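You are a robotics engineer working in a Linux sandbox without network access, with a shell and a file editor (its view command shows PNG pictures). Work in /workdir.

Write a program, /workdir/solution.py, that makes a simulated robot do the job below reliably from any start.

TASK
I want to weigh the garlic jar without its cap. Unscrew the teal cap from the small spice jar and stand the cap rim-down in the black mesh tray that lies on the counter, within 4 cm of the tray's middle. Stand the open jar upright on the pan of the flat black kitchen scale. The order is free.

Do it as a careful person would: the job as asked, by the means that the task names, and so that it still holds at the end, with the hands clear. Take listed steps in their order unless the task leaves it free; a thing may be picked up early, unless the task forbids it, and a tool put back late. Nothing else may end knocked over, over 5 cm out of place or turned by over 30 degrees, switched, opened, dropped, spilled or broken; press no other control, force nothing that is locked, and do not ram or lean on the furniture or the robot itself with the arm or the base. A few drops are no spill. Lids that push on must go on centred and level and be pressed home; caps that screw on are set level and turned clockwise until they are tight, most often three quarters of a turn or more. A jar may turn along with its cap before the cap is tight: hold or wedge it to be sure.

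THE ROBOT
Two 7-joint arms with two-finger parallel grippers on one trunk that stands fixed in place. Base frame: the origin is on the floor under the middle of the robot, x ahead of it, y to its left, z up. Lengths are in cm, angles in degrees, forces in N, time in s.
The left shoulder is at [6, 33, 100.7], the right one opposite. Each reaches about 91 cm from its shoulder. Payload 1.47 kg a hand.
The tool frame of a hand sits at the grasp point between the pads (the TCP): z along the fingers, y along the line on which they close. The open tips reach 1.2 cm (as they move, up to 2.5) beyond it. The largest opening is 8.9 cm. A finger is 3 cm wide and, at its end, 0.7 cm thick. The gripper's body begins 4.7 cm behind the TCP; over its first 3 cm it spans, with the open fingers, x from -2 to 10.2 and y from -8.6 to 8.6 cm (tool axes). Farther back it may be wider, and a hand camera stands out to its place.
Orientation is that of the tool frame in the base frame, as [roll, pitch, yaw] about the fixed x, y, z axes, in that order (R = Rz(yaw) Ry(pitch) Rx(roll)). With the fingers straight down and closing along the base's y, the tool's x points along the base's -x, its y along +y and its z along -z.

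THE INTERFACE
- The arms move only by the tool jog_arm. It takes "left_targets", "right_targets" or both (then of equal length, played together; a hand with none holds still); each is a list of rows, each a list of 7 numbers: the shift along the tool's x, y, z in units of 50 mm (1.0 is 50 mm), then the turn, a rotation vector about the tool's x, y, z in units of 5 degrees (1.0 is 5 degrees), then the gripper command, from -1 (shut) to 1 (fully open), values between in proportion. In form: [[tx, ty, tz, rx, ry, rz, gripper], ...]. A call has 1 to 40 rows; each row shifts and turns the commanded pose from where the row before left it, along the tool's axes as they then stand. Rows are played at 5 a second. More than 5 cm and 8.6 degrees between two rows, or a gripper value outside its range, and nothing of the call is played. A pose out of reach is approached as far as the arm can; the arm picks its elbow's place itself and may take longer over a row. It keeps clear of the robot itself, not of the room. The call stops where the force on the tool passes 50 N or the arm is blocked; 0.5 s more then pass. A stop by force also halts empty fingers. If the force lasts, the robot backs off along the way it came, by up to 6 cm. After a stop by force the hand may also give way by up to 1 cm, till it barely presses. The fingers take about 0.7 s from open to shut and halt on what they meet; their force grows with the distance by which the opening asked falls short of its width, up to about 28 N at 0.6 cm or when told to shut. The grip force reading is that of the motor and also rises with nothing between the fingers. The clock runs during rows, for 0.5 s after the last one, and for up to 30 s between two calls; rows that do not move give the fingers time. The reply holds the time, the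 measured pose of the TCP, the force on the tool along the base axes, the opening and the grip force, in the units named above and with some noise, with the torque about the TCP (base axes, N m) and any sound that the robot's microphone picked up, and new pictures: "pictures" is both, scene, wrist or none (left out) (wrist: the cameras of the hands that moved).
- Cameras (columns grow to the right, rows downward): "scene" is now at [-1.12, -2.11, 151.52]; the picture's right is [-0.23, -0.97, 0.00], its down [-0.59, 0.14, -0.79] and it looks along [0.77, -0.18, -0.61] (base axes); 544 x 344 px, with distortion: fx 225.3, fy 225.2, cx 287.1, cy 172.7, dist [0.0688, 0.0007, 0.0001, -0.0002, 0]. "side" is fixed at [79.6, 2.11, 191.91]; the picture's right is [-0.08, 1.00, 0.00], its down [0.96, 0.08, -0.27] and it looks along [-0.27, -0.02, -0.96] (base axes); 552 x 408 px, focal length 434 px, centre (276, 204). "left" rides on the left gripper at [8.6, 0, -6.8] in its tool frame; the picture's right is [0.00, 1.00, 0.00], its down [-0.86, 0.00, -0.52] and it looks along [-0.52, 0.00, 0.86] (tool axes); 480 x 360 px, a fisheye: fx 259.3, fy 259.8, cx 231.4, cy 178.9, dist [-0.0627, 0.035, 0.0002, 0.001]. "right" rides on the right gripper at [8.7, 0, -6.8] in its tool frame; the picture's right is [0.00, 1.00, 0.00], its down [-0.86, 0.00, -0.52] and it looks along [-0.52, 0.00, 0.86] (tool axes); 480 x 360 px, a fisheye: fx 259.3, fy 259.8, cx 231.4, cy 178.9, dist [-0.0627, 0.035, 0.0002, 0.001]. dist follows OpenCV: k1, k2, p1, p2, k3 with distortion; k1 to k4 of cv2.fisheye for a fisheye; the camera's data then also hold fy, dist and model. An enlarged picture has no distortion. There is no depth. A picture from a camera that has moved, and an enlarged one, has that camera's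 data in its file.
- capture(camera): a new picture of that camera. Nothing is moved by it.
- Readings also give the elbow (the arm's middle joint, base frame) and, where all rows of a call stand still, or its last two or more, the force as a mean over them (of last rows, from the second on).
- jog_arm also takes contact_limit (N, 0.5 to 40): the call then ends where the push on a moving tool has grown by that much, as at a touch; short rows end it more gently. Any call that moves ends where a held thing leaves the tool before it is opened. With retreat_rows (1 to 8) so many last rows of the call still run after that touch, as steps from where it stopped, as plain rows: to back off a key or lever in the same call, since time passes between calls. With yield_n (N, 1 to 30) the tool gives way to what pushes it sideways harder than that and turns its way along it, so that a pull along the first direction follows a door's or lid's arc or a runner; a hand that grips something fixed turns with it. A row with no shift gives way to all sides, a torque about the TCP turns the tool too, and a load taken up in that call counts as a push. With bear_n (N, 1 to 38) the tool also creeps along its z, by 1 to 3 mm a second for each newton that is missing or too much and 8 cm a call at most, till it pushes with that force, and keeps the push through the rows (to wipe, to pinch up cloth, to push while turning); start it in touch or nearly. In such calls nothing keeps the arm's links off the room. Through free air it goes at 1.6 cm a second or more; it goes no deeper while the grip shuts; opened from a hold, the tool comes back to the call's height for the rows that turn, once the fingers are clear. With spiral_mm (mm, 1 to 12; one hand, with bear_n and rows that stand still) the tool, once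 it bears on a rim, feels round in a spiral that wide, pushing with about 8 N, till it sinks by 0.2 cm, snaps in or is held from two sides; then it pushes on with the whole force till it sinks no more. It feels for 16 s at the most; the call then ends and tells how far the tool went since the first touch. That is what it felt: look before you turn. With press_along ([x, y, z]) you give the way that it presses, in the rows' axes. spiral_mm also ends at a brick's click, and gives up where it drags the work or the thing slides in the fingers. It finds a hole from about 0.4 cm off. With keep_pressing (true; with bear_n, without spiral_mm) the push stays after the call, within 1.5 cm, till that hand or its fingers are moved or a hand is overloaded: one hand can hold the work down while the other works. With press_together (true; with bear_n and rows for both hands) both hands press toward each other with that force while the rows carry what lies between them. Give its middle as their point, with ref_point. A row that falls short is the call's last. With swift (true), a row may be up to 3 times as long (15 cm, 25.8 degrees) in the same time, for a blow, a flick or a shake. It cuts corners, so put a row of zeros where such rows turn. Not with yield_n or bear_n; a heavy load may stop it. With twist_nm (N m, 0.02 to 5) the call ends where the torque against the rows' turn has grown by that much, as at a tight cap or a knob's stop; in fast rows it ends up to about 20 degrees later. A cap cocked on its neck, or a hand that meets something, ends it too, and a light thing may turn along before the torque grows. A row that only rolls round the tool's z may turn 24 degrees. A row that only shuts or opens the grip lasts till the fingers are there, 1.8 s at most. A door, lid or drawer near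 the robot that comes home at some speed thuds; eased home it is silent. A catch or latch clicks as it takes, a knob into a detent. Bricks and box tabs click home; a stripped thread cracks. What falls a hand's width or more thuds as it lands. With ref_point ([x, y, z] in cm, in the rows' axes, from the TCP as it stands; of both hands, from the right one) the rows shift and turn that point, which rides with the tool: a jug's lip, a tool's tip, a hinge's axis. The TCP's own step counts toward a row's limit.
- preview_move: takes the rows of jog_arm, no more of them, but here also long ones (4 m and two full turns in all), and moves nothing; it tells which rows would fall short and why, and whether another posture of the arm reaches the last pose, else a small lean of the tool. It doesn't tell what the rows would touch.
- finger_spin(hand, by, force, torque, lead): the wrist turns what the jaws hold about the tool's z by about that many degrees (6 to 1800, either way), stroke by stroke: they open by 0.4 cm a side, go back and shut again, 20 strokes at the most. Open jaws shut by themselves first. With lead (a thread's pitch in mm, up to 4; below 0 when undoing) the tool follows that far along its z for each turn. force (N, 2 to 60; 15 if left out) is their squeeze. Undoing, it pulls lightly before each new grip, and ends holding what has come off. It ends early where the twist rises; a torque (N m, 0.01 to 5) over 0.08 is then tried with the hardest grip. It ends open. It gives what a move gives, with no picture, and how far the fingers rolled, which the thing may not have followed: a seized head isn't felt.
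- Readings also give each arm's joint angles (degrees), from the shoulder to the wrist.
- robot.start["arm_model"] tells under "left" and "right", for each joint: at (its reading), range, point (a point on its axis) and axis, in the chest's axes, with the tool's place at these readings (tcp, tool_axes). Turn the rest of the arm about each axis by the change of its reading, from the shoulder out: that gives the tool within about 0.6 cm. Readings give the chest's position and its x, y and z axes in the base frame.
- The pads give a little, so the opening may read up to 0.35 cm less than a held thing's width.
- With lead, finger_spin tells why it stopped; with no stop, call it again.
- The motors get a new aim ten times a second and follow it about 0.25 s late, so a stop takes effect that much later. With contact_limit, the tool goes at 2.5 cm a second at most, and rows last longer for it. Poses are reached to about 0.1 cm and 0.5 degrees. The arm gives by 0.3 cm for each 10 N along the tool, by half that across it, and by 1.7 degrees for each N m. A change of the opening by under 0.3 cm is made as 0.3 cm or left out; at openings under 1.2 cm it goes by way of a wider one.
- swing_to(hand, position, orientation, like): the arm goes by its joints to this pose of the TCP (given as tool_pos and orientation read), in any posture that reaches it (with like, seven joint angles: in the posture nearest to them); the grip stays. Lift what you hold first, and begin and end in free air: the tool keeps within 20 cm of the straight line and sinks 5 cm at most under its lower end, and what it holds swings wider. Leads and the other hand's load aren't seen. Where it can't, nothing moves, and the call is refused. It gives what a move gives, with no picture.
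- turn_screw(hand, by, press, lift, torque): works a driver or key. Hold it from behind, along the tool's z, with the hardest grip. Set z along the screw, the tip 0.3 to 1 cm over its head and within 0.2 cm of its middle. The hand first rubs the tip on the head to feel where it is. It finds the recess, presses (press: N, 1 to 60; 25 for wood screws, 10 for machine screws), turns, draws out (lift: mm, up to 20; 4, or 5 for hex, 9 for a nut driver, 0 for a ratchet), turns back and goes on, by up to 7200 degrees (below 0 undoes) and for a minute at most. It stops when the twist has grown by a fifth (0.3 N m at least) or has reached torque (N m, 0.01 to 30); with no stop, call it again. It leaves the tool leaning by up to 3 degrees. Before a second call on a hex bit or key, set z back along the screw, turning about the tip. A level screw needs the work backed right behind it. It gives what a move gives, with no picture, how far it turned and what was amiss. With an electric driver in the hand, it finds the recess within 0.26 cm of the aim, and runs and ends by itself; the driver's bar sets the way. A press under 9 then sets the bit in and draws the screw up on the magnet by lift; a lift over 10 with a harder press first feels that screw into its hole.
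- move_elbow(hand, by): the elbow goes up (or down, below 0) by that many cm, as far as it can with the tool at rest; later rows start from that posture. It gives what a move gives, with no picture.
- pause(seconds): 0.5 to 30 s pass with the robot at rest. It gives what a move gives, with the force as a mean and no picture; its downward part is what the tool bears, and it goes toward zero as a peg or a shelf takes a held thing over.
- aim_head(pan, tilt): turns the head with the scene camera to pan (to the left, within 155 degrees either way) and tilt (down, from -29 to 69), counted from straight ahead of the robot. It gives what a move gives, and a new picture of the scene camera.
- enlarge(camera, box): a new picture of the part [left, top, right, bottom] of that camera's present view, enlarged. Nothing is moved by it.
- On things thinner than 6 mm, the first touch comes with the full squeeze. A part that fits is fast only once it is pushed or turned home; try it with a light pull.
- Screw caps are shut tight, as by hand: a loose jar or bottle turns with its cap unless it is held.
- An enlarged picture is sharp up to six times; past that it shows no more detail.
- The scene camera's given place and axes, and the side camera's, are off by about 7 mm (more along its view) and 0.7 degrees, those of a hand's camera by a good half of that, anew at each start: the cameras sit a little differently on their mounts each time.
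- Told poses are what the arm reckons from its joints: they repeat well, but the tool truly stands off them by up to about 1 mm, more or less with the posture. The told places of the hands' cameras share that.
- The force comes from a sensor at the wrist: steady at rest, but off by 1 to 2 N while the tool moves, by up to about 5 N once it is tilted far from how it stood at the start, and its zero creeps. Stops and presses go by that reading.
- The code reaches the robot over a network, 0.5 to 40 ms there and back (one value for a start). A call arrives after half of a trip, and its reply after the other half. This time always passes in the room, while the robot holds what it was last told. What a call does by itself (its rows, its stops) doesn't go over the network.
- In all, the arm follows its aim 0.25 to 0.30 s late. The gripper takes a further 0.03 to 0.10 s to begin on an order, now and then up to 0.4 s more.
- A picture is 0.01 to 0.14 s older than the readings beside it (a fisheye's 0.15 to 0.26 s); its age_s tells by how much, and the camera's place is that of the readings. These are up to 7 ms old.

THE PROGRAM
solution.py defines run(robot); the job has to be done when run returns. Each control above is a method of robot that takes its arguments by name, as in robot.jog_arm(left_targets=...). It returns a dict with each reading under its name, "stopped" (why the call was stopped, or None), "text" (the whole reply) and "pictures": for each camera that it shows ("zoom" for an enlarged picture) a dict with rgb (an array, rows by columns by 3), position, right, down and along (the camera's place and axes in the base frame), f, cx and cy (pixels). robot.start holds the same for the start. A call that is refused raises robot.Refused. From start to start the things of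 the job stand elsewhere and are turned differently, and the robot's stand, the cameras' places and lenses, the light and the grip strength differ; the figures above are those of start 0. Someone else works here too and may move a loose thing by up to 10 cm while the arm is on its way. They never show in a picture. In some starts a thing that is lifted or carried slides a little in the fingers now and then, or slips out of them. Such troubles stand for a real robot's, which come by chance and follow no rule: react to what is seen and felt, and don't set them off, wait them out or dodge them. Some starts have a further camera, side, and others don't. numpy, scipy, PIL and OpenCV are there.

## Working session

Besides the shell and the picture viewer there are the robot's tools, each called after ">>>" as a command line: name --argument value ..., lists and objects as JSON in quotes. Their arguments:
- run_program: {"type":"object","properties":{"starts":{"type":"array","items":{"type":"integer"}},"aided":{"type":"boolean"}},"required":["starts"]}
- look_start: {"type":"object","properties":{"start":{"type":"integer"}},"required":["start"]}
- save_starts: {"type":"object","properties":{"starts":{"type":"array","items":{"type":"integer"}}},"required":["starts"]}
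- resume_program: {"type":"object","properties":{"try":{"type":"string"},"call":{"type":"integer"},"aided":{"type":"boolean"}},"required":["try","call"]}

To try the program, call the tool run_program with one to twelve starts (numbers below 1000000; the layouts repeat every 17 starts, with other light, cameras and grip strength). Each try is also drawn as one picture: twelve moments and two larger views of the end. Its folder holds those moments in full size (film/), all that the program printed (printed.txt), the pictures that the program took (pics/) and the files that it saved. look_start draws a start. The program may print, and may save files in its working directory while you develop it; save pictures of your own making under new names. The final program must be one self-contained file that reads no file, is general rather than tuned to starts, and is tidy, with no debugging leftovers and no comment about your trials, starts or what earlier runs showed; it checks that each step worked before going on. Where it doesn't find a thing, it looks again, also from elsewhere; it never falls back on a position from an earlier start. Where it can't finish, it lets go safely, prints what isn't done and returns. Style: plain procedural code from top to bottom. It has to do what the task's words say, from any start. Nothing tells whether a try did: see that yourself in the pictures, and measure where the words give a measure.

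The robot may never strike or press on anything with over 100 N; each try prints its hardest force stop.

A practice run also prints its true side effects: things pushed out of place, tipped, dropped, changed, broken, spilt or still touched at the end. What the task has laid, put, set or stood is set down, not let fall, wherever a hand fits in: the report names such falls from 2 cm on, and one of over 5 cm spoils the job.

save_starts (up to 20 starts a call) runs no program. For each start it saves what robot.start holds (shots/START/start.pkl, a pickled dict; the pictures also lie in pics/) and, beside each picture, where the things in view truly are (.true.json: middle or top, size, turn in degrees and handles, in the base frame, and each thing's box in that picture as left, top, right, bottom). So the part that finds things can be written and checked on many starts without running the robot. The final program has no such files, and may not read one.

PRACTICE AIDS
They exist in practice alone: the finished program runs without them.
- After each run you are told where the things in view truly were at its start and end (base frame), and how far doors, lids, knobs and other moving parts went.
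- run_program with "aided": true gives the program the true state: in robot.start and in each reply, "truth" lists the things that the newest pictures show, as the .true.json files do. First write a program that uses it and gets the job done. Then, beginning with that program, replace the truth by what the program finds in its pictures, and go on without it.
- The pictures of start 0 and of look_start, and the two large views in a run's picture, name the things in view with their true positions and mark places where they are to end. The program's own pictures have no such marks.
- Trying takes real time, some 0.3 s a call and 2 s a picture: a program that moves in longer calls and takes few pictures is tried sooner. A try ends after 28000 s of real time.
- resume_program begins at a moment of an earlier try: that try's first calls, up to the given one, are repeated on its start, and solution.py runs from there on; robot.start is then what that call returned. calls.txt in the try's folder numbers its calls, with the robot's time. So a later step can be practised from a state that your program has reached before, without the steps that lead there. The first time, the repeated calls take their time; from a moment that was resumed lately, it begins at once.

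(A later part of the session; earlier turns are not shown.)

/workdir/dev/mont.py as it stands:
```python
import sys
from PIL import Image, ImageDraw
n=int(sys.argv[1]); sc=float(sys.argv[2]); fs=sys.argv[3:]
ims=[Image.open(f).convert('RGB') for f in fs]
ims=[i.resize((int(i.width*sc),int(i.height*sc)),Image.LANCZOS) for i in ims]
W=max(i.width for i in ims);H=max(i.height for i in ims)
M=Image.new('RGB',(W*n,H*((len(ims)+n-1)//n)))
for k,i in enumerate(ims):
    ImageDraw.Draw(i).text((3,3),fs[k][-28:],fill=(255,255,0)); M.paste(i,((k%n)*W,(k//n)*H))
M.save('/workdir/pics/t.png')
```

```bash
cd /workdir/dev && cat build.sh && cat f_head.py && cat f_vis.py
```

```text
#!/bin/bash
cd /workdir/dev; cat f_head.py f_vis.py f_job.py > final.py
if [ "$1" = clean ]; then cp final.py ../solution.py; else cat final.py $1 f_wrap.py > ../solution.py; fi
python3 -m py_compile ../solution.py; rm -rf ../__pycache__
"""Unscrews the teal cap from the spice jar, stands it in the mesh tray and stands the open jar on the scale.

The left hand takes the jar from the side and holds it, standing in a corner of the tray, while the right
hand unscrews the cap from above. Lengths are in cm and angles in degrees, in the robot's base frame.
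"""
import cv2
import numpy as np
from scipy.ndimage import map_coordinates
from scipy.optimize import least_squares
from scipy.spatial.transform import Rotation

# The things of the job.
COUNTER_Z = 91.0
TRAY_Z = 91.5
PAN_Z = 92.8
BOX_SIZES = {"tray": (38.8, 38.8, 1.1), "scale": (22.0, 17.0, 1.8)}
PAN_OFFSET = 1.8  # from the scale's middle, away from its display
JAR_WIDTH = 4.3
CAP_RADIUS = 1.95
CAP_HEIGHT = 1.8
CAP_ON_JAR = 9.4  # the cap's middle above the jar's foot
THREAD_PITCH = 0.4
USUAL_POWDER_LEVEL = 7.5

# How they are handled.
JAR_GRIP_HEIGHT = 5.9  # the left TCP above the jar's foot
JAR_GRIP_REACH = 1.2  # the left TCP short of the jar's axis
CARRY_TILT = 12  # keeps the gripper's body above the scale and the tray's rim
HOLD_TILT = 5  # keeps the left camera out of the right hand's way
CARRY_Z = {"tray": 94.8, "scale": 95.4}  # the foot of the jar on its way there
CAP_GRIP_HEIGHT = 1.8  # the right TCP above the cap's middle
STROKE = 84  # one turn of the right wrist on the cap
USUAL_STROKES = 4
OPEN, AJAR, SHUT = 1.0, 0.35, -1.0

# The robot.
LEFT_SHOULDER = np.array([6.0, 33.0, 100.7])
PARKED = {"left": ([42, 40, 118], -40, CARRY_TILT), "right": ([40, -35, 122], -70, 90)}  # place, yaw, tilt
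HEAD_VIEWS = [(5, 48), (30, 45), (-20, 45), (5, 62), (5, 34)]
UP = np.array([0.0, 0.0, 1.0])


class Unfinished(Exception):
    """The job cannot go on."""


# ---------------------------------------------------------------- geometry

def heading(yaw):
    return np.array([np.cos(np.radians(yaw)), np.sin(np.radians(yaw)), 0.0])


def apart(a, b):
    """Level distance between two places."""
    return np.hypot(a[0] - b[0], a[1] - b[1])


def at_height(place, z):
    return np.array([place[0], place[1], z])


def grid(reach, step):
    """Level offsets that fill a square."""
    offsets = np.arange(-reach, reach + step / 2, step)
    return np.stack(np.meshgrid(offsets, offsets, [0.0]), -1).reshape(-1, 3)


def hand_axes(yaw, tilt):
    """Tool axes, as columns, of a hand that points along yaw and down by tilt, with its camera on top."""
    fingers = np.cos(np.radians(tilt)) * heading(yaw) - np.sin(np.radians(tilt)) * UP
    closing = np.cross(heading(yaw), UP)
    return np.column_stack([np.cross(closing, fingers), closing, fingers])


def left_yaw(place):
    """Direction in which the left hand points at a place: the nearer it is, the more across the body."""
    way = place - LEFT_SHOULDER
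    return np.degrees(np.arctan2(way[1], way[0])) - np.interp(apart(place, LEFT_SHOULDER), [30, 45, 60], [55, 35, 25])


def floor_under(state, place):
    """Height of what a thing at this place stands on."""
    for name, z in (("scale", PAN_Z), ("tray", TRAY_Z)):
        x, y, yaw = state[name]
        way = place - [x, y, 0]
        if abs(way @ heading(yaw)) < BOX_SIZES[name][0] / 2 and abs(way @ heading(yaw + 90)) < BOX_SIZES[name][1] / 2:
            return z
    return COUNTER_Z


def tray_corner(state):
    """Place in the tray where both hands reach the jar and its middle stays free."""
    corners = [at_height(state["tray"], TRAY_Z) + 14 * heading(state["tray"][2] + a) for a in (45, 135, 225, 315)]
    return min(corners, key=lambda corner: apart(corner, LEFT_SHOULDER))


def pan_middle(scale):
    return at_height(scale, PAN_Z) + PAN_OFFSET * heading(scale[2])


# ---------------------------------------------------------------- finding things in a picture

def project(pic, points):
    """Pixels of base-frame points, and whether each lies inside the picture."""
    d = np.asarray(points, float) - pic["position"]
    x, y, z = d @ pic["right"], d @ pic["down"], d @ pic["along"]
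    k = list(pic.get("dist", [])) + [0.0] * 5
    off_axis = np.arctan2(np.hypot(x, y), z)
    if pic.get("model") == "fisheye":
        t2 = off_axis ** 2
        gain = off_axis * (1 + t2 * (k[0] + t2 * (k[1] + t2 * (k[2] + t2 * k[3]))))
        gain = gain / np.maximum(np.hypot(x, y), 1e-9)
    else:
        z = np.maximum(z, 1e-3)
        r2 = np.minimum((x * x + y * y) / z ** 2, 9.0)
        gain = (1 + r2 * (k[0] + r2 * (k[1] + r2 * k[4]))) / z
    u = pic["cx"] - 0.5 + pic["f"] * gain * x
    v = pic["cy"] - 0.5 + pic.get("fy", pic["f"]) * gain * y
    height, width = pic["rgb"].shape[:2]
    inside = (off_axis < 1.02) & (u > 2) & (u < width - 3) & (v > 2) & (v < height - 3)
    return np.stack([u, v], -1), inside


def sight_line(pic, pixel):
    """Unit vector from the camera through a pixel."""
    lens = np.array([[pic["f"], 0, pic["cx"] - 0.5], [0, pic.get("fy", pic["f"]), pic["cy"] - 0.5], [0, 0, 1]])
    undistort = cv2.fisheye.undistortPoints if pic.get("model") == "fisheye" else cv2.undistortPoints
    dist = np.asarray(pic.get("dist", np.zeros(4)), float)
    x, y = undistort(np.array([[pixel]], float), lens, dist).ravel()
    ray = x * pic["right"] + y * pic["down"] + pic["along"]
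    return ray / np.linalg.norm(ray)


def sample(image, pic, points):
    """Values of a one-channel image at base-frame points, and which of them are in view."""
    pixels, inside = project(pic, points)
    return map_coordinates(image, [pixels[..., 1], pixels[..., 0]], order=1, mode="nearest"), inside


def log_colours(pic, blur, black):
    """Logarithms of the red, green and blue planes, whose differences do not depend on the light's strength."""
    return np.log(cv2.GaussianBlur(pic["rgb"].astype(np.float32), (0, 0), blur) + black).transpose(2, 0, 1)


def teal_outlines(pic):
    """Convex outlines, in pixels, of the patches that have the cap's colour, with and without their paler parts."""
    red, green, blue = log_colours(pic, 0.6, 6)
    teal = green - red - 1.5 * np.maximum(blue - green, 0) - np.maximum(green - blue - 0.1, 0)
    outlines = []
    for palest in (0.3, 0.18, 0.08):
        mask = cv2.morphologyEx((teal > palest).astype(np.uint8), cv2.MORPH_OPEN, np.ones((3, 3), np.uint8))
        count, labels, stats, _ = cv2.connectedComponentsWithStats(mask)
        strong = np.bincount(labels[teal > 0.42], minlength=count)
        for label in range(1, count):
            if strong[label] > 0.15 * stats[label, cv2.CC_STAT_AREA] > 2.4:
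                pixels = np.argwhere(labels == label)[:, ::-1].astype(np.int32)
                outlines.append(cv2.convexHull(pixels)[:, 0].astype(float))
    return outlines


def find_cap(pic, z, z_doubt=0.01):
    """Middle of the level cap, expected at height z, or None: fits a cylinder to each teal patch."""
    ring = np.array([heading(a) for a in range(0, 360, 10)])
    cylinder = np.vstack([CAP_RADIUS * ring - CAP_HEIGHT / 2 * UP, (CAP_RADIUS - 0.05) * ring + CAP_HEIGHT / 2 * UP])
    directions = ring[:, :2].T
    best_misfit, best = 0.2, None
    for outline in teal_outlines(pic):
        ray = sight_line(pic, (outline.min(0) + outline.max(0)) / 2)
        if ray[2] > -0.1:
            continue
        distance = (z - pic["position"][2]) / ray[2]
        guess = pic["position"] + distance * ray
        if not (3 < distance < 150 and project(pic, guess)[1]):
            continue
        radius = pic["f"] * CAP_RADIUS / distance
        extent = (outline @ directions).max(0) + 0.5

        def gaps(middle):
            return (extent - (project(pic, middle + cylinder)[0] @ directions).max(0)) / (radius + 8)

        def residuals(middle):
            gap = gaps(middle) / 0.03
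            # Glare and fingers hide parts of the cap, so a patch that falls short counts for less.
            gap = np.where(gap < 0, -np.sqrt(np.log1p(gap ** 2)), gap)
            return np.append(gap, 2 * (middle[2] - z) / z_doubt)

        middle = least_squares(residuals, guess).x
        misfit = np.abs(gaps(middle)).mean()
        if misfit < best_misfit:
            best_misfit, best = misfit, middle
    return best


def find_powder(pic, places):
    """Which of these places is the middle of the bright yellow top of the powder in the open jar, or None."""
    red, green, blue = log_colours(pic, 1.0, 10)
    yellow = np.clip(2 * green - red - blue, -0.05, 0.2)
    toward = (pic["position"] - places) * [1, 1, 0]
    toward = (toward / np.linalg.norm(toward, axis=1, keepdims=True))[:, None]

    def arc(image, radius, angles, height=0.0):
        angles = np.radians(angles)[:, None]
        outward = np.cos(angles) * toward + np.sin(angles) * np.cross(UP, toward)
        values, seen = sample(image, pic, places[:, None] + radius * outward + height * UP)
        return values * seen

    front, back, whole = np.arange(-45, 46, 9), np.arange(80, 281, 10), np.arange(0, 360, 20)
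    near_edge = np.tanh((arc(green, 2.0, front, 0.3) - arc(green, 2.0, front, -0.3)) / 0.3).mean(1)
    disc = (arc(yellow, 0.8, whole) + arc(yellow, 1.5, whole)).mean(1) / 2 - arc(yellow, 2.8, back).mean(1)
    scores = 0.5 * near_edge + disc / 0.15
    return places[np.argmax(scores)] if scores.max() > 0.7 else None


def outline_scores(pic, brightness, size, poses, gap):
    """How well each pose (x, y, yaw) of a flat dark box matches the dark-to-light edges in a picture."""
    length, width, thickness = size
    steps = np.linspace(-0.36, 0.36, 7)
    yaw = np.radians(poses[:, 2])
    ahead = np.stack([np.cos(yaw), np.sin(yaw), 0 * yaw], -1)[:, None]
    across = np.cross(UP, ahead)
    middle = np.column_stack([poses[:, :2], np.full(len(poses), COUNTER_Z)])[:, None]
    sides = []
    for normal, tangent, depth, span in ((ahead, across, length, width), (-ahead, across, length, width),
                                         (across, ahead, width, length), (-across, ahead, width, length)):
        edge = middle + normal * depth / 2 + tangent * span * steps[:, None]
        far_side = np.sum((edge - pic["position"]) * normal, -1, keepdims=True) > 0
        edge = edge + np.where(far_side, thickness, 0.2) * UP
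        outer, outer_seen = sample(brightness, pic, edge + gap * normal)
        inner, inner_seen = sample(brightness, pic, edge - gap * normal)
        sides.append(np.mean(np.tanh((outer - inner) / 0.6) * (outer_seen & inner_seen), -1))
    return np.mean(np.maximum(sides, 0), 0)


def find_box(pic, name, last=None):
    """Pose (x, y, yaw) of the tray or the scale, or None. The scale's yaw points away from its display.

    Given its last pose, it is sought near that, and a partly hidden box counts only if it has clearly moved.
    """
    size = BOX_SIZES[name]
    brightness = log_colours(pic, 0.8, 10).mean(0)
    if last is None:
        places, yaws = grid(50, 2.0) + [65, 0, 0], np.arange(0, 180, 7.5)
    else:
        places, yaws = grid(12, 2.0) + last * [1, 1, 0], last[2] + np.arange(-30, 31, 7.5)
    poses = np.vstack([places + [0, 0, yaw] for yaw in yaws])
    scores = outline_scores(pic, brightness, size, poses, 2.0)
    nudges = np.vstack([grid(1.0, 0.5) + [0, 0, yaw] for yaw in np.arange(-3, 3.1, 1.5)])
    poses = poses[np.argsort(-scores)[:12]]
    for gap in (1.6, 1.0, 0.6):
        for pose in poses:
            pose += gap * nudges[np.argmax(outline_scores(pic, brightness, size, pose + gap * nudges, gap))]
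    scores = outline_scores(pic, brightness, size, poses, 1.2)
    pose, score = poses[np.argmax(scores)], scores.max()
    if last is not None:
        gain = score - outline_scores(pic, brightness, size, last[None], 1.2)[0]
        return pose if score > 0.72 or (score > 0.45 and gain > 0.25 and apart(pose, last) > 4) else None
    if name == "scale":
        ends = [at_height(pose, PAN_Z) + side * 7.7 * heading(pose[2]) + grid(1.0, 0.5) for side in (1, -1)]
        ahead, behind = sample(brightness, pic, np.array(ends))[0].mean(1)
        pose[2] += 180 * (ahead > behind)
    return pose if score > 0.65 else None
```

```bash
cd /workdir/dev && cat f_job.py && cat f_wrap.py
```

```text
# ---------------------------------------------------------------- moving and looking

def tcp(state, hand):
    return np.array(state[hand + "_tool_pos"], float)


def tool_axes(state, hand):
    return Rotation.from_euler("xyz", state[hand + "_orientation"], degrees=True).as_matrix()


def move(robot, state, hand, place, axes=None, grip=OPEN, step=4.0, **options):
    """Moves a hand along a straight line, in steps of at most that length. True if it got there."""
    start = tool_axes(state, hand)
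    way = place - tcp(state, hand)
    turn = Rotation.from_matrix(start.T @ (start if axes is None else axes)).as_rotvec(degrees=True)
    count = int(np.clip(np.ceil(max(np.linalg.norm(way) / step, np.linalg.norm(turn) / 8)), 1, 39))
    rows = []
    for row in range(count):
        present = start @ Rotation.from_rotvec(turn * row / count, degrees=True).as_matrix()
        rows.append([*(present.T @ way / count / 5).tolist(), *(turn / count / 5).tolist(), grip])
    rows.append([0, 0, 0, 0, 0, 0, grip])
    state.update(robot.jog_arm(**{hand + "_targets": rows}, **options))
    return not state["stopped"] and np.linalg.norm(place - tcp(state, hand)) < 1.0


def travel(robot, state, hand, place, axes=None, grip=OPEN):
    """A move through free air, which has to arrive."""
    if not move(robot, state, hand, place, axes, grip):
        raise Unfinished(f"the {hand} hand did not get to {np.round(place)}")


def set_grip(robot, state, hand, grip):
    state.update(robot.jog_arm(**{hand + "_targets": [[0, 0, 0, 0, 0, 0, grip]] * 6}))


def holds_jar(state):
    return abs(state["left_grip_width"] - JAR_WIDTH) < 0.35


def holds_cap(state):
    return abs(state["right_grip_width"] - 2 * CAP_RADIUS) < 0.35


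def lower(robot, state, hand, z):
    """Lowers what a hand holds till it stands, which is expected with the TCP at height z. True if it touched."""
    place = tcp(state, hand)
    for _ in range(4):
        before = tcp(state, hand)[2]
        move(robot, state, hand, at_height(place, z - 0.8), grip=SHUT, step=0.25, contact_limit=3)
        after = tcp(state, hand)[2]
        if not state["stopped"] or state[hand + "_grip_width"] < 3:
            return False
        if after < z + 0.4 or before - after < 0.2:
            return True
    return False


def hand_view(robot, hand):
    return robot.capture(camera=hand)["pictures"][hand]


def head_view(robot, state, view=HEAD_VIEWS[0]):
    """A picture of the scene camera, with the measured error of its mount taken out."""
    pic = robot.aim_head(pan=view[0], tilt=view[1])["pictures"]["scene"]
    return dict(pic, cx=pic["cx"] + state["head_error"][0], cy=pic["cy"] + state["head_error"][1])


def all_views(robot, state, first="scene"):
    """Pictures of the counter from one viewpoint after another, beginning with that camera."""
    for camera in sorted(("scene", "left", "right"), key=lambda name: name != first):
        yield head_view(robot, state) if camera == "scene" else hand_view(robot, camera)
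    for view in HEAD_VIEWS[1:]:
        yield head_view(robot, state, view)


def search_box(robot, state, name):
    for pic in all_views(robot, state):
        pose = find_box(pic, name)
        if pose is not None:
            state[name] = pose
            return
    raise Unfinished(f"the {name} was not found")


def follow_box(pic, state, name):
    """Takes over the pose of the tray or the scale, if the picture shows it well enough, and tells whether."""
    pose = find_box(pic, name, state[name])
    if pose is not None:
        state[name] = pose
    return pose is not None


def sight_jar(pic, state, near):
    """Foot of the standing jar, told by its cap or, once it is open, by the powder near a place; or None."""
    floor = COUNTER_Z if near is None else floor_under(state, near)
    if state["powder_level"] is None:
        mark = find_cap(pic, floor + CAP_ON_JAR)
    else:
        mark = find_powder(pic, at_height(near, floor + state["powder_level"]) + grid(11, 0.25))
    return None if mark is None else at_height(mark, floor_under(state, mark))


def search_jar(robot, state, near):
    for pic in all_views(robot, state, "scene" if near is None else "left"):
        foot = sight_jar(pic, state, near)
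        if foot is not None:
            return foot
    raise Unfinished("the jar was not found standing")


def mark_height(robot, state, foot, level):
    """Height at which the left camera sees the cap or the powder of the held jar, about level above foot; or None."""
    pic = hand_view(robot, "left")
    if state["powder_level"] is None:
        mark = find_cap(pic, foot[2] + level, z_doubt=1.0)
    else:
        mark = find_powder(pic, foot + (level + np.arange(-3.5, 1.5, 0.1))[:, None] * UP)
    return None if mark is None else mark[2]


def sight_cap_from_above(robot, state, cap, yaw):
    """Middle of the cap, or None. Two looks a quarter turn apart cancel the error of the camera's mount."""
    seen = []
    for turn in (45, -45):
        travel(robot, state, "right", cap + 9 * UP, hand_axes(yaw + turn, 90), grip=0.6)
        middle = find_cap(hand_view(robot, "right"), cap[2])
        if middle is None:
            return None
        seen.append(complex(middle[0], middle[1]))
    middle = (seen[1] + 1j * seen[0]) / (1 + 1j)
    return np.array([middle.real, middle.imag, cap[2]])


# ---------------------------------------------------------------- the jar

def park_hands(robot, state):
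    """Takes both hands out of the head's view, into the postures in which they work."""
    for hand in ("left", "right"):
        travel(robot, state, hand, at_height(tcp(state, hand), 124))
    travel(robot, state, "right", np.array([35, -30, 125]), hand_axes(180, 90))
    for hand, posture in (("right", [0, 0, 0, 85, 0, 85, 70]), ("left", [-10, -8, 0, 150, 110, 70, -150])):
        place, yaw, tilt = PARKED[hand]
        orientation = Rotation.from_matrix(hand_axes(yaw, tilt)).as_euler("xyz", degrees=True).tolist()
        state.update(robot.swing_to(hand=hand, position=place, orientation=orientation, like=posture))
        if np.linalg.norm(tcp(state, hand) - place) > 2:
            raise Unfinished(f"the {hand} arm did not get into its working posture")


def jar_grip_place(foot, yaw):
    return foot + JAR_GRIP_HEIGHT * UP - JAR_GRIP_REACH * heading(yaw)


def held_foot(state, drop):
    """Foot of the jar in the left hand, when it hangs by drop below the TCP."""
    ahead = np.cross(UP, tool_axes(state, "left")[:, 1])
    return tcp(state, "left") + JAR_GRIP_REACH * ahead - drop * UP


def raise_left_hand(robot, state):
    """Opens the left hand and lifts it straight up, clear of the jar."""
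    set_grip(robot, state, "left", OPEN)
    travel(robot, state, "left", at_height(tcp(state, "left"), COUNTER_Z + 18))


def close_on_jar(robot, state, foot, tilt, opening):
    """Sets the opened fingers on both sides of the standing jar and shuts them. True if they hold it."""
    yaw = left_yaw(foot)
    move(robot, state, "left", jar_grip_place(foot, yaw), hand_axes(yaw, tilt), opening, step=1.0, contact_limit=6)
    set_grip(robot, state, "left", SHUT)
    return holds_jar(state)


def regrip_jar(robot, state, foot, tilt):
    set_grip(robot, state, "left", AJAR)
    if not close_on_jar(robot, state, foot, tilt, AJAR):
        raise Unfinished("the jar could not be gripped anew")


def take_jar(robot, state, foot):
    """Closes in on the jar by stages, looking at each since it may be moved, and grips it. Returns its foot."""
    for swerve in (0, 0, 0, -12, 12, 0):
        yaw = left_yaw(foot) + swerve
        axes = hand_axes(yaw, CARRY_TILT)
        travel(robot, state, "left", jar_grip_place(foot, yaw) - 9 * heading(yaw) + 12 * UP, axes)
        arrived = True
        for back, tolerance in ((9, 3.5), (4.5, 2.5), (0, 1.5), (None, 1.5)):
            seen = sight_jar(hand_view(robot, "left"), state, foot)
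            if not arrived or seen is None or apart(seen, foot) > tolerance:
                break
            foot = seen
            if back is not None:
                place = jar_grip_place(foot, yaw) - back * heading(yaw)
                arrived = move(robot, state, "left", place, axes, step=1.5, contact_limit=6)
            elif close_on_jar(robot, state, foot, CARRY_TILT, OPEN):
                return foot
        raise_left_hand(robot, state)
        foot = search_jar(robot, state, foot) if seen is None else seen
    raise Unfinished("the jar could not be gripped")


def measure_head_error(robot, state, cap):
    """Compares where the scene camera shows the cap with where it is known to be."""
    pic = head_view(robot, state)
    seen = find_cap(pic, cap[2])
    if seen is not None and apart(seen, cap) < 5:
        state["head_error"] = state["head_error"] + project(pic, seen)[0] - project(pic, cap)[0]


def carry_jar(robot, state, foot, box):
    """Carries the held jar low, leg by leg, to the tray's corner or the scale's pan and lowers it there.

    Returns where its foot then is, and whether it stands there still held.
    """
    drop = tcp(state, "left")[2] - foot[2]
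    level = state["powder_level"] or CAP_ON_JAR
    level = (mark_height(robot, state, foot, level) or foot[2] + level) - foot[2]
    carry_z = CARRY_Z[box]
    for _ in range(25):
        follow_box(head_view(robot, state), state, box)
        goal = tray_corner(state) if box == "tray" else pan_middle(state["scale"])
        if apart(foot, goal) < 1.0:
            touched = lower(robot, state, "left", goal[2] + drop)
            foot = held_foot(state, drop)
            if touched or not holds_jar(state):
                return at_height(foot, goal[2]), holds_jar(state)
            search_box(robot, state, box)
        share = 0.0 if foot[2] < carry_z - 0.5 else min(1.0, 10 / apart(foot, goal))
        aim = at_height(foot + share * (goal - foot), carry_z)
        yaw = left_yaw(aim)
        place = aim + drop * UP - JAR_GRIP_REACH * heading(yaw)
        arrived = move(robot, state, "left", place, hand_axes(yaw, CARRY_TILT), SHUT, step=1.0, contact_limit=5)
        foot = held_foot(state, drop)
        if not holds_jar(state):
            return foot, False
        mark = mark_height(robot, state, foot, level)
        if mark is not None and abs(foot[2] + level - mark) > 0.7:
            drop += foot[2] + level - mark
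            foot = held_foot(state, drop)
        elif not arrived:
            carry_z = min(carry_z + 1.0, CARRY_Z[box] + 3)
    raise Unfinished(f"the jar could not be carried to the {box}")


def stand_jar_in_tray(robot, state):
    """Fetches the jar and leaves it standing in the tray's corner, held by the left hand. Returns its foot."""
    foot = search_jar(robot, state, None)
    for _ in range(5):
        foot = take_jar(robot, state, foot)
        measure_head_error(robot, state, held_foot(state, JAR_GRIP_HEIGHT) + CAP_ON_JAR * UP)
        foot, stands = carry_jar(robot, state, foot, "tray")
        if stands:
            set_grip(robot, state, "left", AJAR)
            seen = sight_jar(hand_view(robot, "left"), state, foot)
            if seen is not None and apart(seen, foot) < 2.5 and close_on_jar(robot, state, seen, HOLD_TILT, AJAR):
                return seen
        raise_left_hand(robot, state)
        foot = search_jar(robot, state, foot)
    raise Unfinished("the jar could not be stood in the tray")


def stand_jar_on_scale(robot, state, foot):
    """Carries the open jar to the pan, lets go, and sees that it stands well within the pan."""
    regrip_jar(robot, state, foot, CARRY_TILT)
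    state["powder_level"] = USUAL_POWDER_LEVEL
    powder = mark_height(robot, state, foot, USUAL_POWDER_LEVEL)
    if powder is not None:
        state["powder_level"] = powder - foot[2]
    for _ in range(5):
        foot, stands = carry_jar(robot, state, foot, "scale")
        raise_left_hand(robot, state)
        travel(robot, state, "left", tcp(state, "left") - 10 * heading(left_yaw(foot)) + 2 * UP)
        if not follow_box(head_view(robot, state), state, "scale"):
            search_box(robot, state, "scale")
        foot = search_jar(robot, state, foot)
        if apart(foot, pan_middle(state["scale"])) < 4:
            return
        foot = take_jar(robot, state, foot)
    raise Unfinished("the jar could not be stood on the pan")


# ---------------------------------------------------------------- the cap

def unscrew_cap(robot, state, foot):
    """Turns the cap off the held jar, stroke by stroke, and lifts it clear of the neck."""
    yaw = left_yaw(foot)
    for swerve in (0, 20, -20):
        cap = sight_cap_from_above(robot, state, foot + CAP_ON_JAR * UP, yaw + swerve)
        if cap is not None and apart(cap, foot) < 2:
            break
    else:
        raise Unfinished("the cap was not seen on the held jar")
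    if apart(jar_grip_place(cap, yaw), tcp(state, "left")) > 0.5:
        regrip_jar(robot, state, cap - CAP_ON_JAR * UP, HOLD_TILT)
    place = cap + CAP_GRIP_HEIGHT * UP
    first, last = hand_axes(yaw - STROKE / 2, 90), hand_axes(yaw + STROKE / 2, 90)
    for stroke in range(1, 4 * USUAL_STROKES):
        move(robot, state, "right", place, first, AJAR, step=1.0, contact_limit=8)
        set_grip(robot, state, "right", SHUT)
        if not (holds_jar(state) and holds_cap(state)):
            raise Unfinished("the jar and its cap are not both in the grip")
        if stroke <= USUAL_STROKES:
            place = place + THREAD_PITCH * STROKE / 360 * UP
        move(robot, state, "right", place, last, SHUT)
        if stroke >= USUAL_STROKES:
            if move(robot, state, "right", place + 2.5 * UP, last, SHUT, step=0.25, contact_limit=5):
                return
            if not holds_cap(state):
                return
            move(robot, state, "right", place, last, SHUT, step=0.25, contact_limit=8)
        set_grip(robot, state, "right", AJAR)
    raise Unfinished("the cap did not come off")


def set_cap_down(robot, state, yaw):
    """Stands the held cap in the tray's middle and takes the right hand up. False if the cap slipped out."""
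    follow_box(head_view(robot, state), state, "tray")
    place = at_height(state["tray"], TRAY_Z + CAP_HEIGHT / 2 + CAP_GRIP_HEIGHT)
    for z in (tcp(state, "right")[2], place[2] + 2):
        if holds_cap(state):
            move(robot, state, "right", at_height(place, z), hand_axes(yaw, 90), SHUT, step=1.0, contact_limit=5)
    stands = holds_cap(state) and lower(robot, state, "right", place[2])
    set_grip(robot, state, "right", AJAR)
    travel(robot, state, "right", at_height(tcp(state, "right"), 110), grip=AJAR)
    travel(robot, state, "right", at_height(place, 118) + 10 * heading(yaw - 40), hand_axes(yaw, 90))
    return stands


def open_jar(robot, state, foot):
    """Takes the cap off and to the tray, and sees that the jar is open. False if the cap slipped out."""
    for _ in range(4):
        unscrew_cap(robot, state, foot)
        stands = set_cap_down(robot, state, left_yaw(foot))
        cap = find_cap(hand_view(robot, "left"), foot[2] + CAP_ON_JAR)
        if stands or cap is None or apart(cap, foot) > 2.5:
            return stands
    raise Unfinished("the cap kept falling back on the jar")


def search_loose_cap(robot, state):
    for pic in all_views(robot, state, "right"):
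        cap = find_cap(pic, TRAY_Z + CAP_HEIGHT / 2)
        if cap is not None:
            follow_box(pic, state, "tray")
            return at_height(cap, floor_under(state, cap) + CAP_HEIGHT / 2)
    raise Unfinished("the cap was not found")


def see_to_cap(robot, state, stands):
    """Sees that the cap stands near the tray's middle; if not, takes it up and sets it there."""
    yaw = PARKED["right"][1]
    for _ in range(5):
        follow_box(head_view(robot, state), state, "tray")
        cap = search_loose_cap(robot, state)
        if stands and apart(cap, state["tray"]) < 3:
            return
        place, left_hand_yaw, tilt = PARKED["left"]
        travel(robot, state, "left", np.array(place), hand_axes(left_hand_yaw, tilt))
        travel(robot, state, "right", at_height(cap, 112), hand_axes(yaw, 90))
        cap = sight_cap_from_above(robot, state, cap, yaw)
        if cap is not None:
            move(robot, state, "right", cap + 5 * UP, hand_axes(yaw, 90), AJAR)
            move(robot, state, "right", cap + CAP_GRIP_HEIGHT * UP, grip=AJAR, step=0.5, contact_limit=4)
            set_grip(robot, state, "right", SHUT)
            move(robot, state, "right", tcp(state, "right") + 2.5 * UP, grip=SHUT, step=0.5)
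        stands = set_cap_down(robot, state, yaw)
    raise Unfinished("the cap could not be stood in the tray's middle")


def let_go(robot, state):
    """Sets down whatever the hands hold, opens them and takes them up."""
    for hand, holds, lowest in (("right", holds_cap, CAP_HEIGHT / 2 + CAP_GRIP_HEIGHT), ("left", holds_jar, JAR_GRIP_HEIGHT)):
        if holds(state):
            lower(robot, state, hand, COUNTER_Z + lowest)
        set_grip(robot, state, hand, AJAR)
        move(robot, state, hand, at_height(tcp(state, hand), 118), grip=AJAR, contact_limit=10)


def run(robot):
    state = dict(robot.start, head_error=np.zeros(2), powder_level=None)
    to_do = ["unscrew the cap", "stand the open jar on the scale", "see that the cap stands in the tray's middle"]
    try:
        park_hands(robot, state)
        search_box(robot, state, "tray")
        search_box(robot, state, "scale")
        foot = stand_jar_in_tray(robot, state)
        cap_stands = open_jar(robot, state, foot)
        to_do.pop(0)
        stand_jar_on_scale(robot, state, foot)
        to_do.pop(0)
        see_to_cap(robot, state, cap_stands)
        print("Done: the cap stands in the tray and the open jar on the scale.")
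    except (Unfinished, robot.Refused) as trouble:
        print(f"Stopped: {trouble}. Not done: {'; '.join(to_do)}.")
        let_go(robot, state)


# ======== development wrapper
import pickle as _pk, inspect as _in, time as _tm
_log=open('log.txt','w',buffering=1); _K={}; _N=[0]
def _r(v): return np.round(v,1).tolist() if v is not None else None
class _Proxy:
    def __init__(s,r): s._r=r; s.start=r.start; s.Refused=r.Refused; s._t(r.start)
    def _t(s,rep):
        for t in rep.get('truth',[]):
            if t['name'] in('lid','spice jar','kitchen scale pan','bottom drying tray'):
                k={'lid':'lid','spice jar':'jar','kitchen scale pan':'pan','bottom drying tray':'tray'}[t['name']]
                v=(t.get('centre',t.get('top')),t.get('tilt'))
                if k not in _K or np.abs(np.subtract(_K[k][0],v[0])).max()>.35 or abs((_K[k][1] or 0)-(v[1] or 0))>2: print('    TRUE',k,*v,file=_log); _K[k]=v
    def __getattr__(s,n):
        f=getattr(s._r,n)
        def g(**k):
            rep=f(**k); _N[0]+=1
            who='/'.join(x.function for x in _in.stack(0)[1:4] if x.function not in('move','travel','hand_view','head_view','all_views','run'))
            h='left' if 'left_targets' in k else 'right' if 'right_targets' in k else k.get('hand')
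            if h: print(_N[0],rep['time'],who,h[0].upper(),_r(rep[h+'_tool_pos']),'w',rep[h+'_grip_width'],'F',rep[h+'_force'],'STOP '+rep['stopped'][:75] if rep['stopped'] else '',file=_log)
            else: print(_N[0],who,n,*k.values(),file=_log)
            if rep.get('pictures'): _pk.dump(rep,open(f'd{_N[0]:03d}_{who.split("/")[0]}.pkl','wb'))
            s._t(rep); return rep
        return g
def _spy(name):
    f=globals()[name]
    def g(*a,**k):
        t=_tm.process_time(); v=f(*a,**k); print('   ',name,*[x for x in a if isinstance(x,str)],_r(v),f'{_tm.process_time()-t:.1f}s' if _tm.process_time()-t>.5 else '',file=_log); return v
    globals()[name]=g
for _n in('find_cap','find_powder','find_box'): _spy(_n)
_run=run
def run(robot): _run(_Proxy(robot))
```

```bash
cd /workdir/runs && ls; for s in 103 106 109; do echo == $s; ls 011_start$s | head -5; grep -n "" 011_start$s/log.txt | sed -n '/stand_jar_on_scale/,$p' | cut -c1-190 | head -48; done
```

```text
002_start0
003_start0
004_start0
005_start0
006_start1
006_start11
006_start12
006_start13
006_start15
006_start3
006_start4
006_start8
007_start11
008_start1
008_start11
008_start12
008_start13
008_start15
008_start3
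008_start4
008_start8
009_start2
010_start17
010_start22
010_start23
010_start24
010_start26
010_start27
010_start28
010_start29
010_start31
010_start32
010_start33
010_start37
011_start101
011_start102
011_start103
011_start104
011_start105
011_start106
011_start107
011_start108
011_start109
011_start110
011_start111
011_start112
== 103
calls.txt
d006_search_box.pkl
d007_search_box.pkl
d008_search_jar.pkl
d010_take_jar.pkl
95:70 139.0 set_grip/regrip_jar/stand_jar_on_scale L [49.2, -7.8, 97.4] w 6.03 F [0.3, 0.4, -1.4] 
96:71 140.0 close_on_jar/regrip_jar L [49.3, -7.9, 97.4] w 6.03 F [0.5, 0.3, -1.2] 
97:72 142.2 set_grip/close_on_jar/regrip_jar L [49.2, -7.9, 97.4] w 4.2 F [0.5, 0.2, -1.1] 
98:73 mark_height/stand_jar_on_scale capture left
99:    find_powder [49.7, -9.0, 98.3] 
100:74 mark_height/carry_jar capture left
101:    find_powder [49.7, -9.0, 98.4] 
102:75 carry_jar/stand_jar_on_scale aim_head 5 48
103:    find_box scale [79.4, 14.8, 354.0] 
104:76 145.7 carry_jar/stand_jar_on_scale L [49.3, -7.9, 101.4] w 3.56 F [-1.7, 0.5, 1.6] 
105:77 147.9 set_grip/raise_left_hand/stand_jar_on_scale L [49.3, -7.9, 101.3] w 8.83 F [0.5, 0.3, -1.4] 
106:78 149.1 raise_left_hand L [49.3, -7.9, 109.0] w 8.83 F [0.4, 0.1, -1.4] 
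107:79 150.4 stand_jar_on_scale L [45.7, 1.5, 111.0] w 8.83 F [0.5, 0.2, -1.4] 
108:80 stand_jar_on_scale aim_head 5 48
109:    find_box scale None 
110:81 search_box aim_head 5 48
111:    find_box scale None 0.5s
112:82 search_box capture left
113:    find_box scale None 0.6s
114:83 search_box capture right
115:    find_box scale None 0.6s
116:84 search_box aim_head 30 45
117:    find_box scale None 0.6s
118:85 search_box aim_head -20 45
119:    find_box scale None 0.5s
120:86 search_box aim_head 5 62
121:    find_box scale None 0.6s
122:87 search_box aim_head 5 34
123:    find_box scale None 0.5s
124:88 164.1 set_grip/let_go R [56.9, -27.7, 118.0] w 6.01 F [0.1, 0.0, 0.3] 
125:89 165.1 let_go R [56.9, -27.7, 118.0] w 6.01 F [0.1, 0.0, 0.2] 
126:90 167.7 set_grip/let_go L [45.7, 1.5, 111.0] w 5.96 F [0.5, 0.4, -1.4] 
127:91 171.3 let_go L [45.7, 1.5, 118.1] w 5.96 F [0.5, 0.4, -1.4] 
== 106
calls.txt
d006_search_box.pkl
d007_search_box.pkl
d008_search_jar.pkl
d010_take_jar.pkl
100:73 146.5 set_grip/regrip_jar/stand_jar_on_scale L [48.4, -7.5, 97.4] w 6.01 F [-0.8, 0.5, 0.8] 
101:74 147.5 close_on_jar/regrip_jar L [48.4, -7.5, 97.4] w 6.01 F [-0.6, 0.7, 0.5] 
102:75 149.6 set_grip/close_on_jar/regrip_jar L [48.4, -7.5, 97.4] w 4.16 F [-0.9, 0.6, 0.5] 
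103:76 mark_height/stand_jar_on_scale capture left
104:    find_powder [48.8, -8.6, 98.1] 
105:77 mark_height/carry_jar capture left
106:    find_powder [48.8, -8.6, 98.1] 
107:78 carry_jar/stand_jar_on_scale aim_head 5 48
108:    find_box scale [79.1, 14.7, 360.3] 
109:79 153.0 carry_jar/stand_jar_on_scale L [48.4, -7.5, 101.3] w 4.16 F [-0.7, 0.7, -1.0] 
110:80 mark_height/carry_jar capture left
111:    find_powder [48.9, -8.6, 102.1] 
112:81 carry_jar/stand_jar_on_scale aim_head 5 48
113:    find_box scale None 
114:82 155.4 carry_jar/stand_jar_on_scale L [50.2, -6.2, 101.3] w 3.43 F [-1.0, 0.5, 0.4] STOP stopped in row 3 (left hand): the held thing left the tool; the commanded p
115:83 157.5 set_grip/raise_left_hand/stand_jar_on_scale L [50.2, -6.2, 101.3] w 8.89 F [-0.6, 0.6, 0.5] 
116:84 158.7 raise_left_hand L [50.2, -6.2, 109.0] w 8.89 F [-0.6, 0.7, 0.3] 
117:85 160.0 stand_jar_on_scale L [46.3, 3.0, 111.0] w 8.89 F [-0.6, 0.6, 0.6] 
118:86 stand_jar_on_scale aim_head 5 48
119:    find_box scale None 
120:87 search_box aim_head 5 48
121:    find_box scale None 0.6s
122:88 search_box capture left
123:    find_box scale None 0.6s
124:89 search_box capture right
125:    find_box scale None 0.6s
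126:90 search_box aim_head 30 45
127:    find_box scale None 0.6s
128:91 search_box aim_head -20 45
129:    find_box scale None 0.5s
130:92 search_box aim_head 5 62
131:    find_box scale None 0.6s
132:93 search_box aim_head 5 34
133:    find_box scale None 0.6s
134:94 173.7 set_grip/let_go R [55.8, -27.8, 118.0] w 6.01 F [0.0, 0.0, 0.1] 
135:95 174.7 let_go R [55.8, -27.8, 118.0] w 6.01 F [0.2, 0.1, 0.1] 
136:96 176.6 set_grip/let_go L [46.3, 3.0, 111.0] w 6.01 F [-0.7, 0.5, 0.6] 
137:97 180.2 let_go L [46.3, 3.0, 118.0] w 6.01 F [-0.8, 0.9, 0.4] 
== 109
calls.txt
d006_search_box.pkl
d007_search_box.pkl
d008_search_jar.pkl
d010_take_jar.pkl
131:94 171.4 set_grip/regrip_jar/stand_jar_on_scale L [41.7, -10.6, 97.4] w 6.01 F [0.1, 0.2, -0.3] 
132:95 172.4 close_on_jar/regrip_jar L [41.7, -10.6, 97.4] w 6.01 F [-0.1, 0.2, -0.3] 
133:96 174.3 set_grip/close_on_jar/regrip_jar L [41.7, -10.6, 97.4] w 4.22 F [-0.1, 0.2, -0.4] 
134:97 mark_height/stand_jar_on_scale capture left
135:    find_powder [42.0, -11.8, 98.9] 
136:98 mark_height/carry_jar capture left
137:    find_powder [42.0, -11.8, 98.9] 
138:99 carry_jar/stand_jar_on_scale aim_head 5 48
139:    find_box scale [73.0, 9.6, 5.4] 
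140:100 177.8 carry_jar/stand_jar_on_scale L [41.7, -10.6, 101.3] w 4.22 F [0.1, 0.5, -1.5] 
141:101 mark_height/carry_jar capture left
142:    find_powder [41.9, -11.8, 102.9] 
143:102 carry_jar/stand_jar_on_scale aim_head 5 48
144:    find_box scale [73.2, 9.3, -7.5] 
145:103 182.4 carry_jar/stand_jar_on_scale L [47.0, -7.3, 101.3] w 3.43 F [0.7, 0.1, 0.8] STOP stopped in row 8 (left hand): the force on the tool changed by as much as w
146:104 184.7 set_grip/raise_left_hand/stand_jar_on_scale L [46.9, -7.3, 101.3] w 8.84 F [0.0, 0.2, -0.3] 
147:105 185.9 raise_left_hand L [47.0, -7.3, 109.0] w 8.84 F [0.1, 0.2, -0.3] 
148:106 187.3 stand_jar_on_scale L [43.6, 2.1, 110.9] w 8.84 F [0.1, -0.1, 0.0] 
149:107 stand_jar_on_scale aim_head 5 48
150:    find_box scale None 
151:108 search_box aim_head 5 48
152:    find_box scale None 0.6s
153:109 search_box capture left
154:    find_box scale None 0.6s
155:110 search_box capture right
156:    find_box scale None 0.6s
157:111 search_box aim_head 30 45
158:    find_box scale None 0.6s
159:112 search_box aim_head -20 45
160:    find_box scale [76.0, 12.0, 261.9] 0.6s
161:113 search_jar capture left
162:    find_powder [49.4, -17.4, 98.9] 
163:114 197.0 take_jar L [46.6, -7.6, 109.4] w 8.84 F [-0.2, 0.1, -0.2] 
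164:115 take_jar/stand_jar_on_scale capture left
165:    find_powder [49.9, -18.4, 98.9] 
166:116 202.7 take_jar/stand_jar_on_scale L [47.1, -8.6, 97.4] w 8.84 F [0.0, 0.2, 0.0] 
167:117 take_jar/stand_jar_on_scale capture left
168:    find_powder [47.1, -8.6, 98.9] 
169:118 204.6 set_grip/raise_left_hand/take_jar L [47.1, -8.6, 97.4] w 8.84 F [0.0, 0.1, 0.2] 
170:119 206.0 raise_left_hand L [47.1, -8.6, 109.0] w 8.84 F [0.0, 0.3, 0.0] 
171:120 207.3 take_jar L [43.8, 1.0, 109.4] w 8.84 F [-0.1, -0.1, -0.1] 
172:121 take_jar/stand_jar_on_scale capture left
173:    find_powder [49.1, -17.1, 98.9] 
174:122 209.2 set_grip/raise_left_hand/take_jar L [43.8, 1.0, 109.4] w 8.84 F [-0.2, 0.1, 0.1] 
175:123 210.2 raise_left_hand L [43.8, 0.9, 108.9] w 8.84 F [-0.3, -0.1, 0.1] 
176:124 211.6 take_jar L [46.3, -7.3, 109.5] w 8.84 F [-0.1, 0.4, -0.1] 
177:125 take_jar/stand_jar_on_scale capture left
178:    find_powder [49.9, -19.1, 98.9] 
```

```bash
cd /workdir/dev && ls; cat t_open.py; cat show.py; cat data.py; cat t_box4.py
```

```text
aided1.py
aided2.py
brief.py
build.sh
cam.py
col.py
data.py
events.py
f_head.py
f_job.py
f_vis.py
f_wrap.py
final.py
kin.py
lay.py
lib.py
mont.py
old_final.py
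show.py
t_box.py
t_box2.py
t_box3.py
t_box4.py
t_cal.py
t_cap.py
t_cap2.py
t_disp.py
t_ik.py
t_mask.py
t_open.py
t_open2.py
t_sl.py
t_wr.py
v_body.py
v_head.py
vision.py
from vision import *
import data,sys
POWDER_LEVEL=7.6
def find_open_jar(pic, feet):
    red, green, blue = np.log(cv2.GaussianBlur(pic["rgb"].astype(np.float32), (0, 0), 1.0) + 10).transpose(2, 0, 1)
    yellow = np.clip(2 * green - red - blue, -0.05, 0.2)
    toward = (pic["position"] - feet) * [1, 1, 0]
    toward = (toward / np.linalg.norm(toward, axis=1, keepdims=True))[:, None]
    across = np.cross(UP, toward)

    def around(image, radius, angles, height):
        angles = np.radians(angles)[:, None]
        points = feet[:, None] + radius * (np.cos(angles) * toward + np.sin(angles) * across) + height * UP
        values, seen = sample(image, pic, points)
        return values * seen

    front = np.arange(-45, 46, 9)
    edge = np.tanh((around(green, 2.0, front, POWDER_LEVEL + 0.3) - around(green, 2.0, front, POWDER_LEVEL - 0.3)) / 0.3)
    ring=np.arange(0,360,20)
    powder = np.hstack([around(yellow, 1.5, ring, POWDER_LEVEL), around(yellow, 0.8, ring, POWDER_LEVEL)])
    beside = np.hstack([around(yellow, 2.8, np.arange(80,281,10), POWDER_LEVEL)])
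    e=edge.mean(1); y=(powder.mean(1) - beside.mean(1))/0.15
    scores = (float(sys.argv[1])*e+y)/2
    i=np.argmax(scores)
    return feet[i], (round(e[i],1),round(y[i],1))
if __name__=='__main__':
  for d,tag,c,p,K,last in data.runs():
    if c!='left' or tag not in('lift2','overpan','onpan','back','end'): continue
    foot=K['jar']-[0,0,5]
    if tag in('back','end'):
        g=np.arange(-8,8.1,.25); feet=foot+np.stack(np.meshgrid(g,g,[0]),-1).reshape(-1,3)
    else: feet=foot+np.arange(-3.5,3.6,.1)[:,None]*UP
    f,s=find_open_jar(p,feet); print(d[9:],tag[:4],np.round(f-foot,1)[:2] if tag in('back','end') else round((f-foot)[2],1),*s,end=' | ' if tag!='end' else '\n')
import sys,pickle,glob,subprocess
from PIL import Image
fs=[]
for a in sys.argv[3:]:
    d,ns=a.split(':')
    for n in ns.split(','):
        f=glob.glob(f'/workdir/runs/{d}/d{int(n):03d}_*.pkl')[0]
        for c,p in pickle.load(open(f,'rb'))['pictures'].items():
            o=f'/tmp/{d[-8:]}_{n}_{c}.png'; Image.fromarray(p['rgb']).save(o); fs.append(o)
subprocess.run(['python3','/workdir/dev/mont.py',sys.argv[1],sys.argv[2],*fs])
import pickle,glob,json,os,numpy as np
def tr(things):
    K={}
    for t in things:
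        n=t['name']
        if n=='bottom drying tray': K['tray']=np.array(t.get('top',t.get('centre')))+([0,-.27,0] if 'top' in t else 0); K['trayyaw']=t['yaw']
        if n=='kitchen scale pan': K['pan']=np.array(t['top'])
        if n=='lid': K['lid']=np.array(t['centre']); K['lidtilt']=t['tilt']
        if n=='spice jar': K['jar']=np.array(t['centre']); K['jartilt']=t['tilt']
    return K
def runs(pat='/workdir/runs/00[78]_*'):
    for d in sorted(glob.glob(pat)):
        K={}; last=None
        for f in sorted(glob.glob(d+'/d*.pkl')):
            s=pickle.load(open(f,'rb')); now=tr(s.get('truth',[])); K={**K,**now}
            if 'time' in s: last=s
            for c,p in s.get('pictures',{}).items():
                yield os.path.basename(d),os.path.basename(f)[4:-4],c,p,K,last
def shots():
    for i in sorted(int(d) for d in os.listdir('/workdir/shots')):
        s=pickle.load(open(f'/workdir/shots/{i}/start.pkl','rb')); K={}
        for f in glob.glob(f'/workdir/shots/{i}/pics/*.true.json'): K.update(tr(json.load(open(f))['things']))
        for c,p in s['pictures'].items(): yield f'shot{i}','start',c,p,K,s
import numpy as np,glob,pickle,os,data,final
for d,tag,c,p,K,last in data.runs('/workdir/runs/008*'):
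    if tag=='survey' and c!='right':
        x=final.find_box(p,'scale'); print(c,None if x is None else np.round(final.pan_middle(x)-K['pan'],1)[:2],end='\n' if c=='left' else ' ')
```

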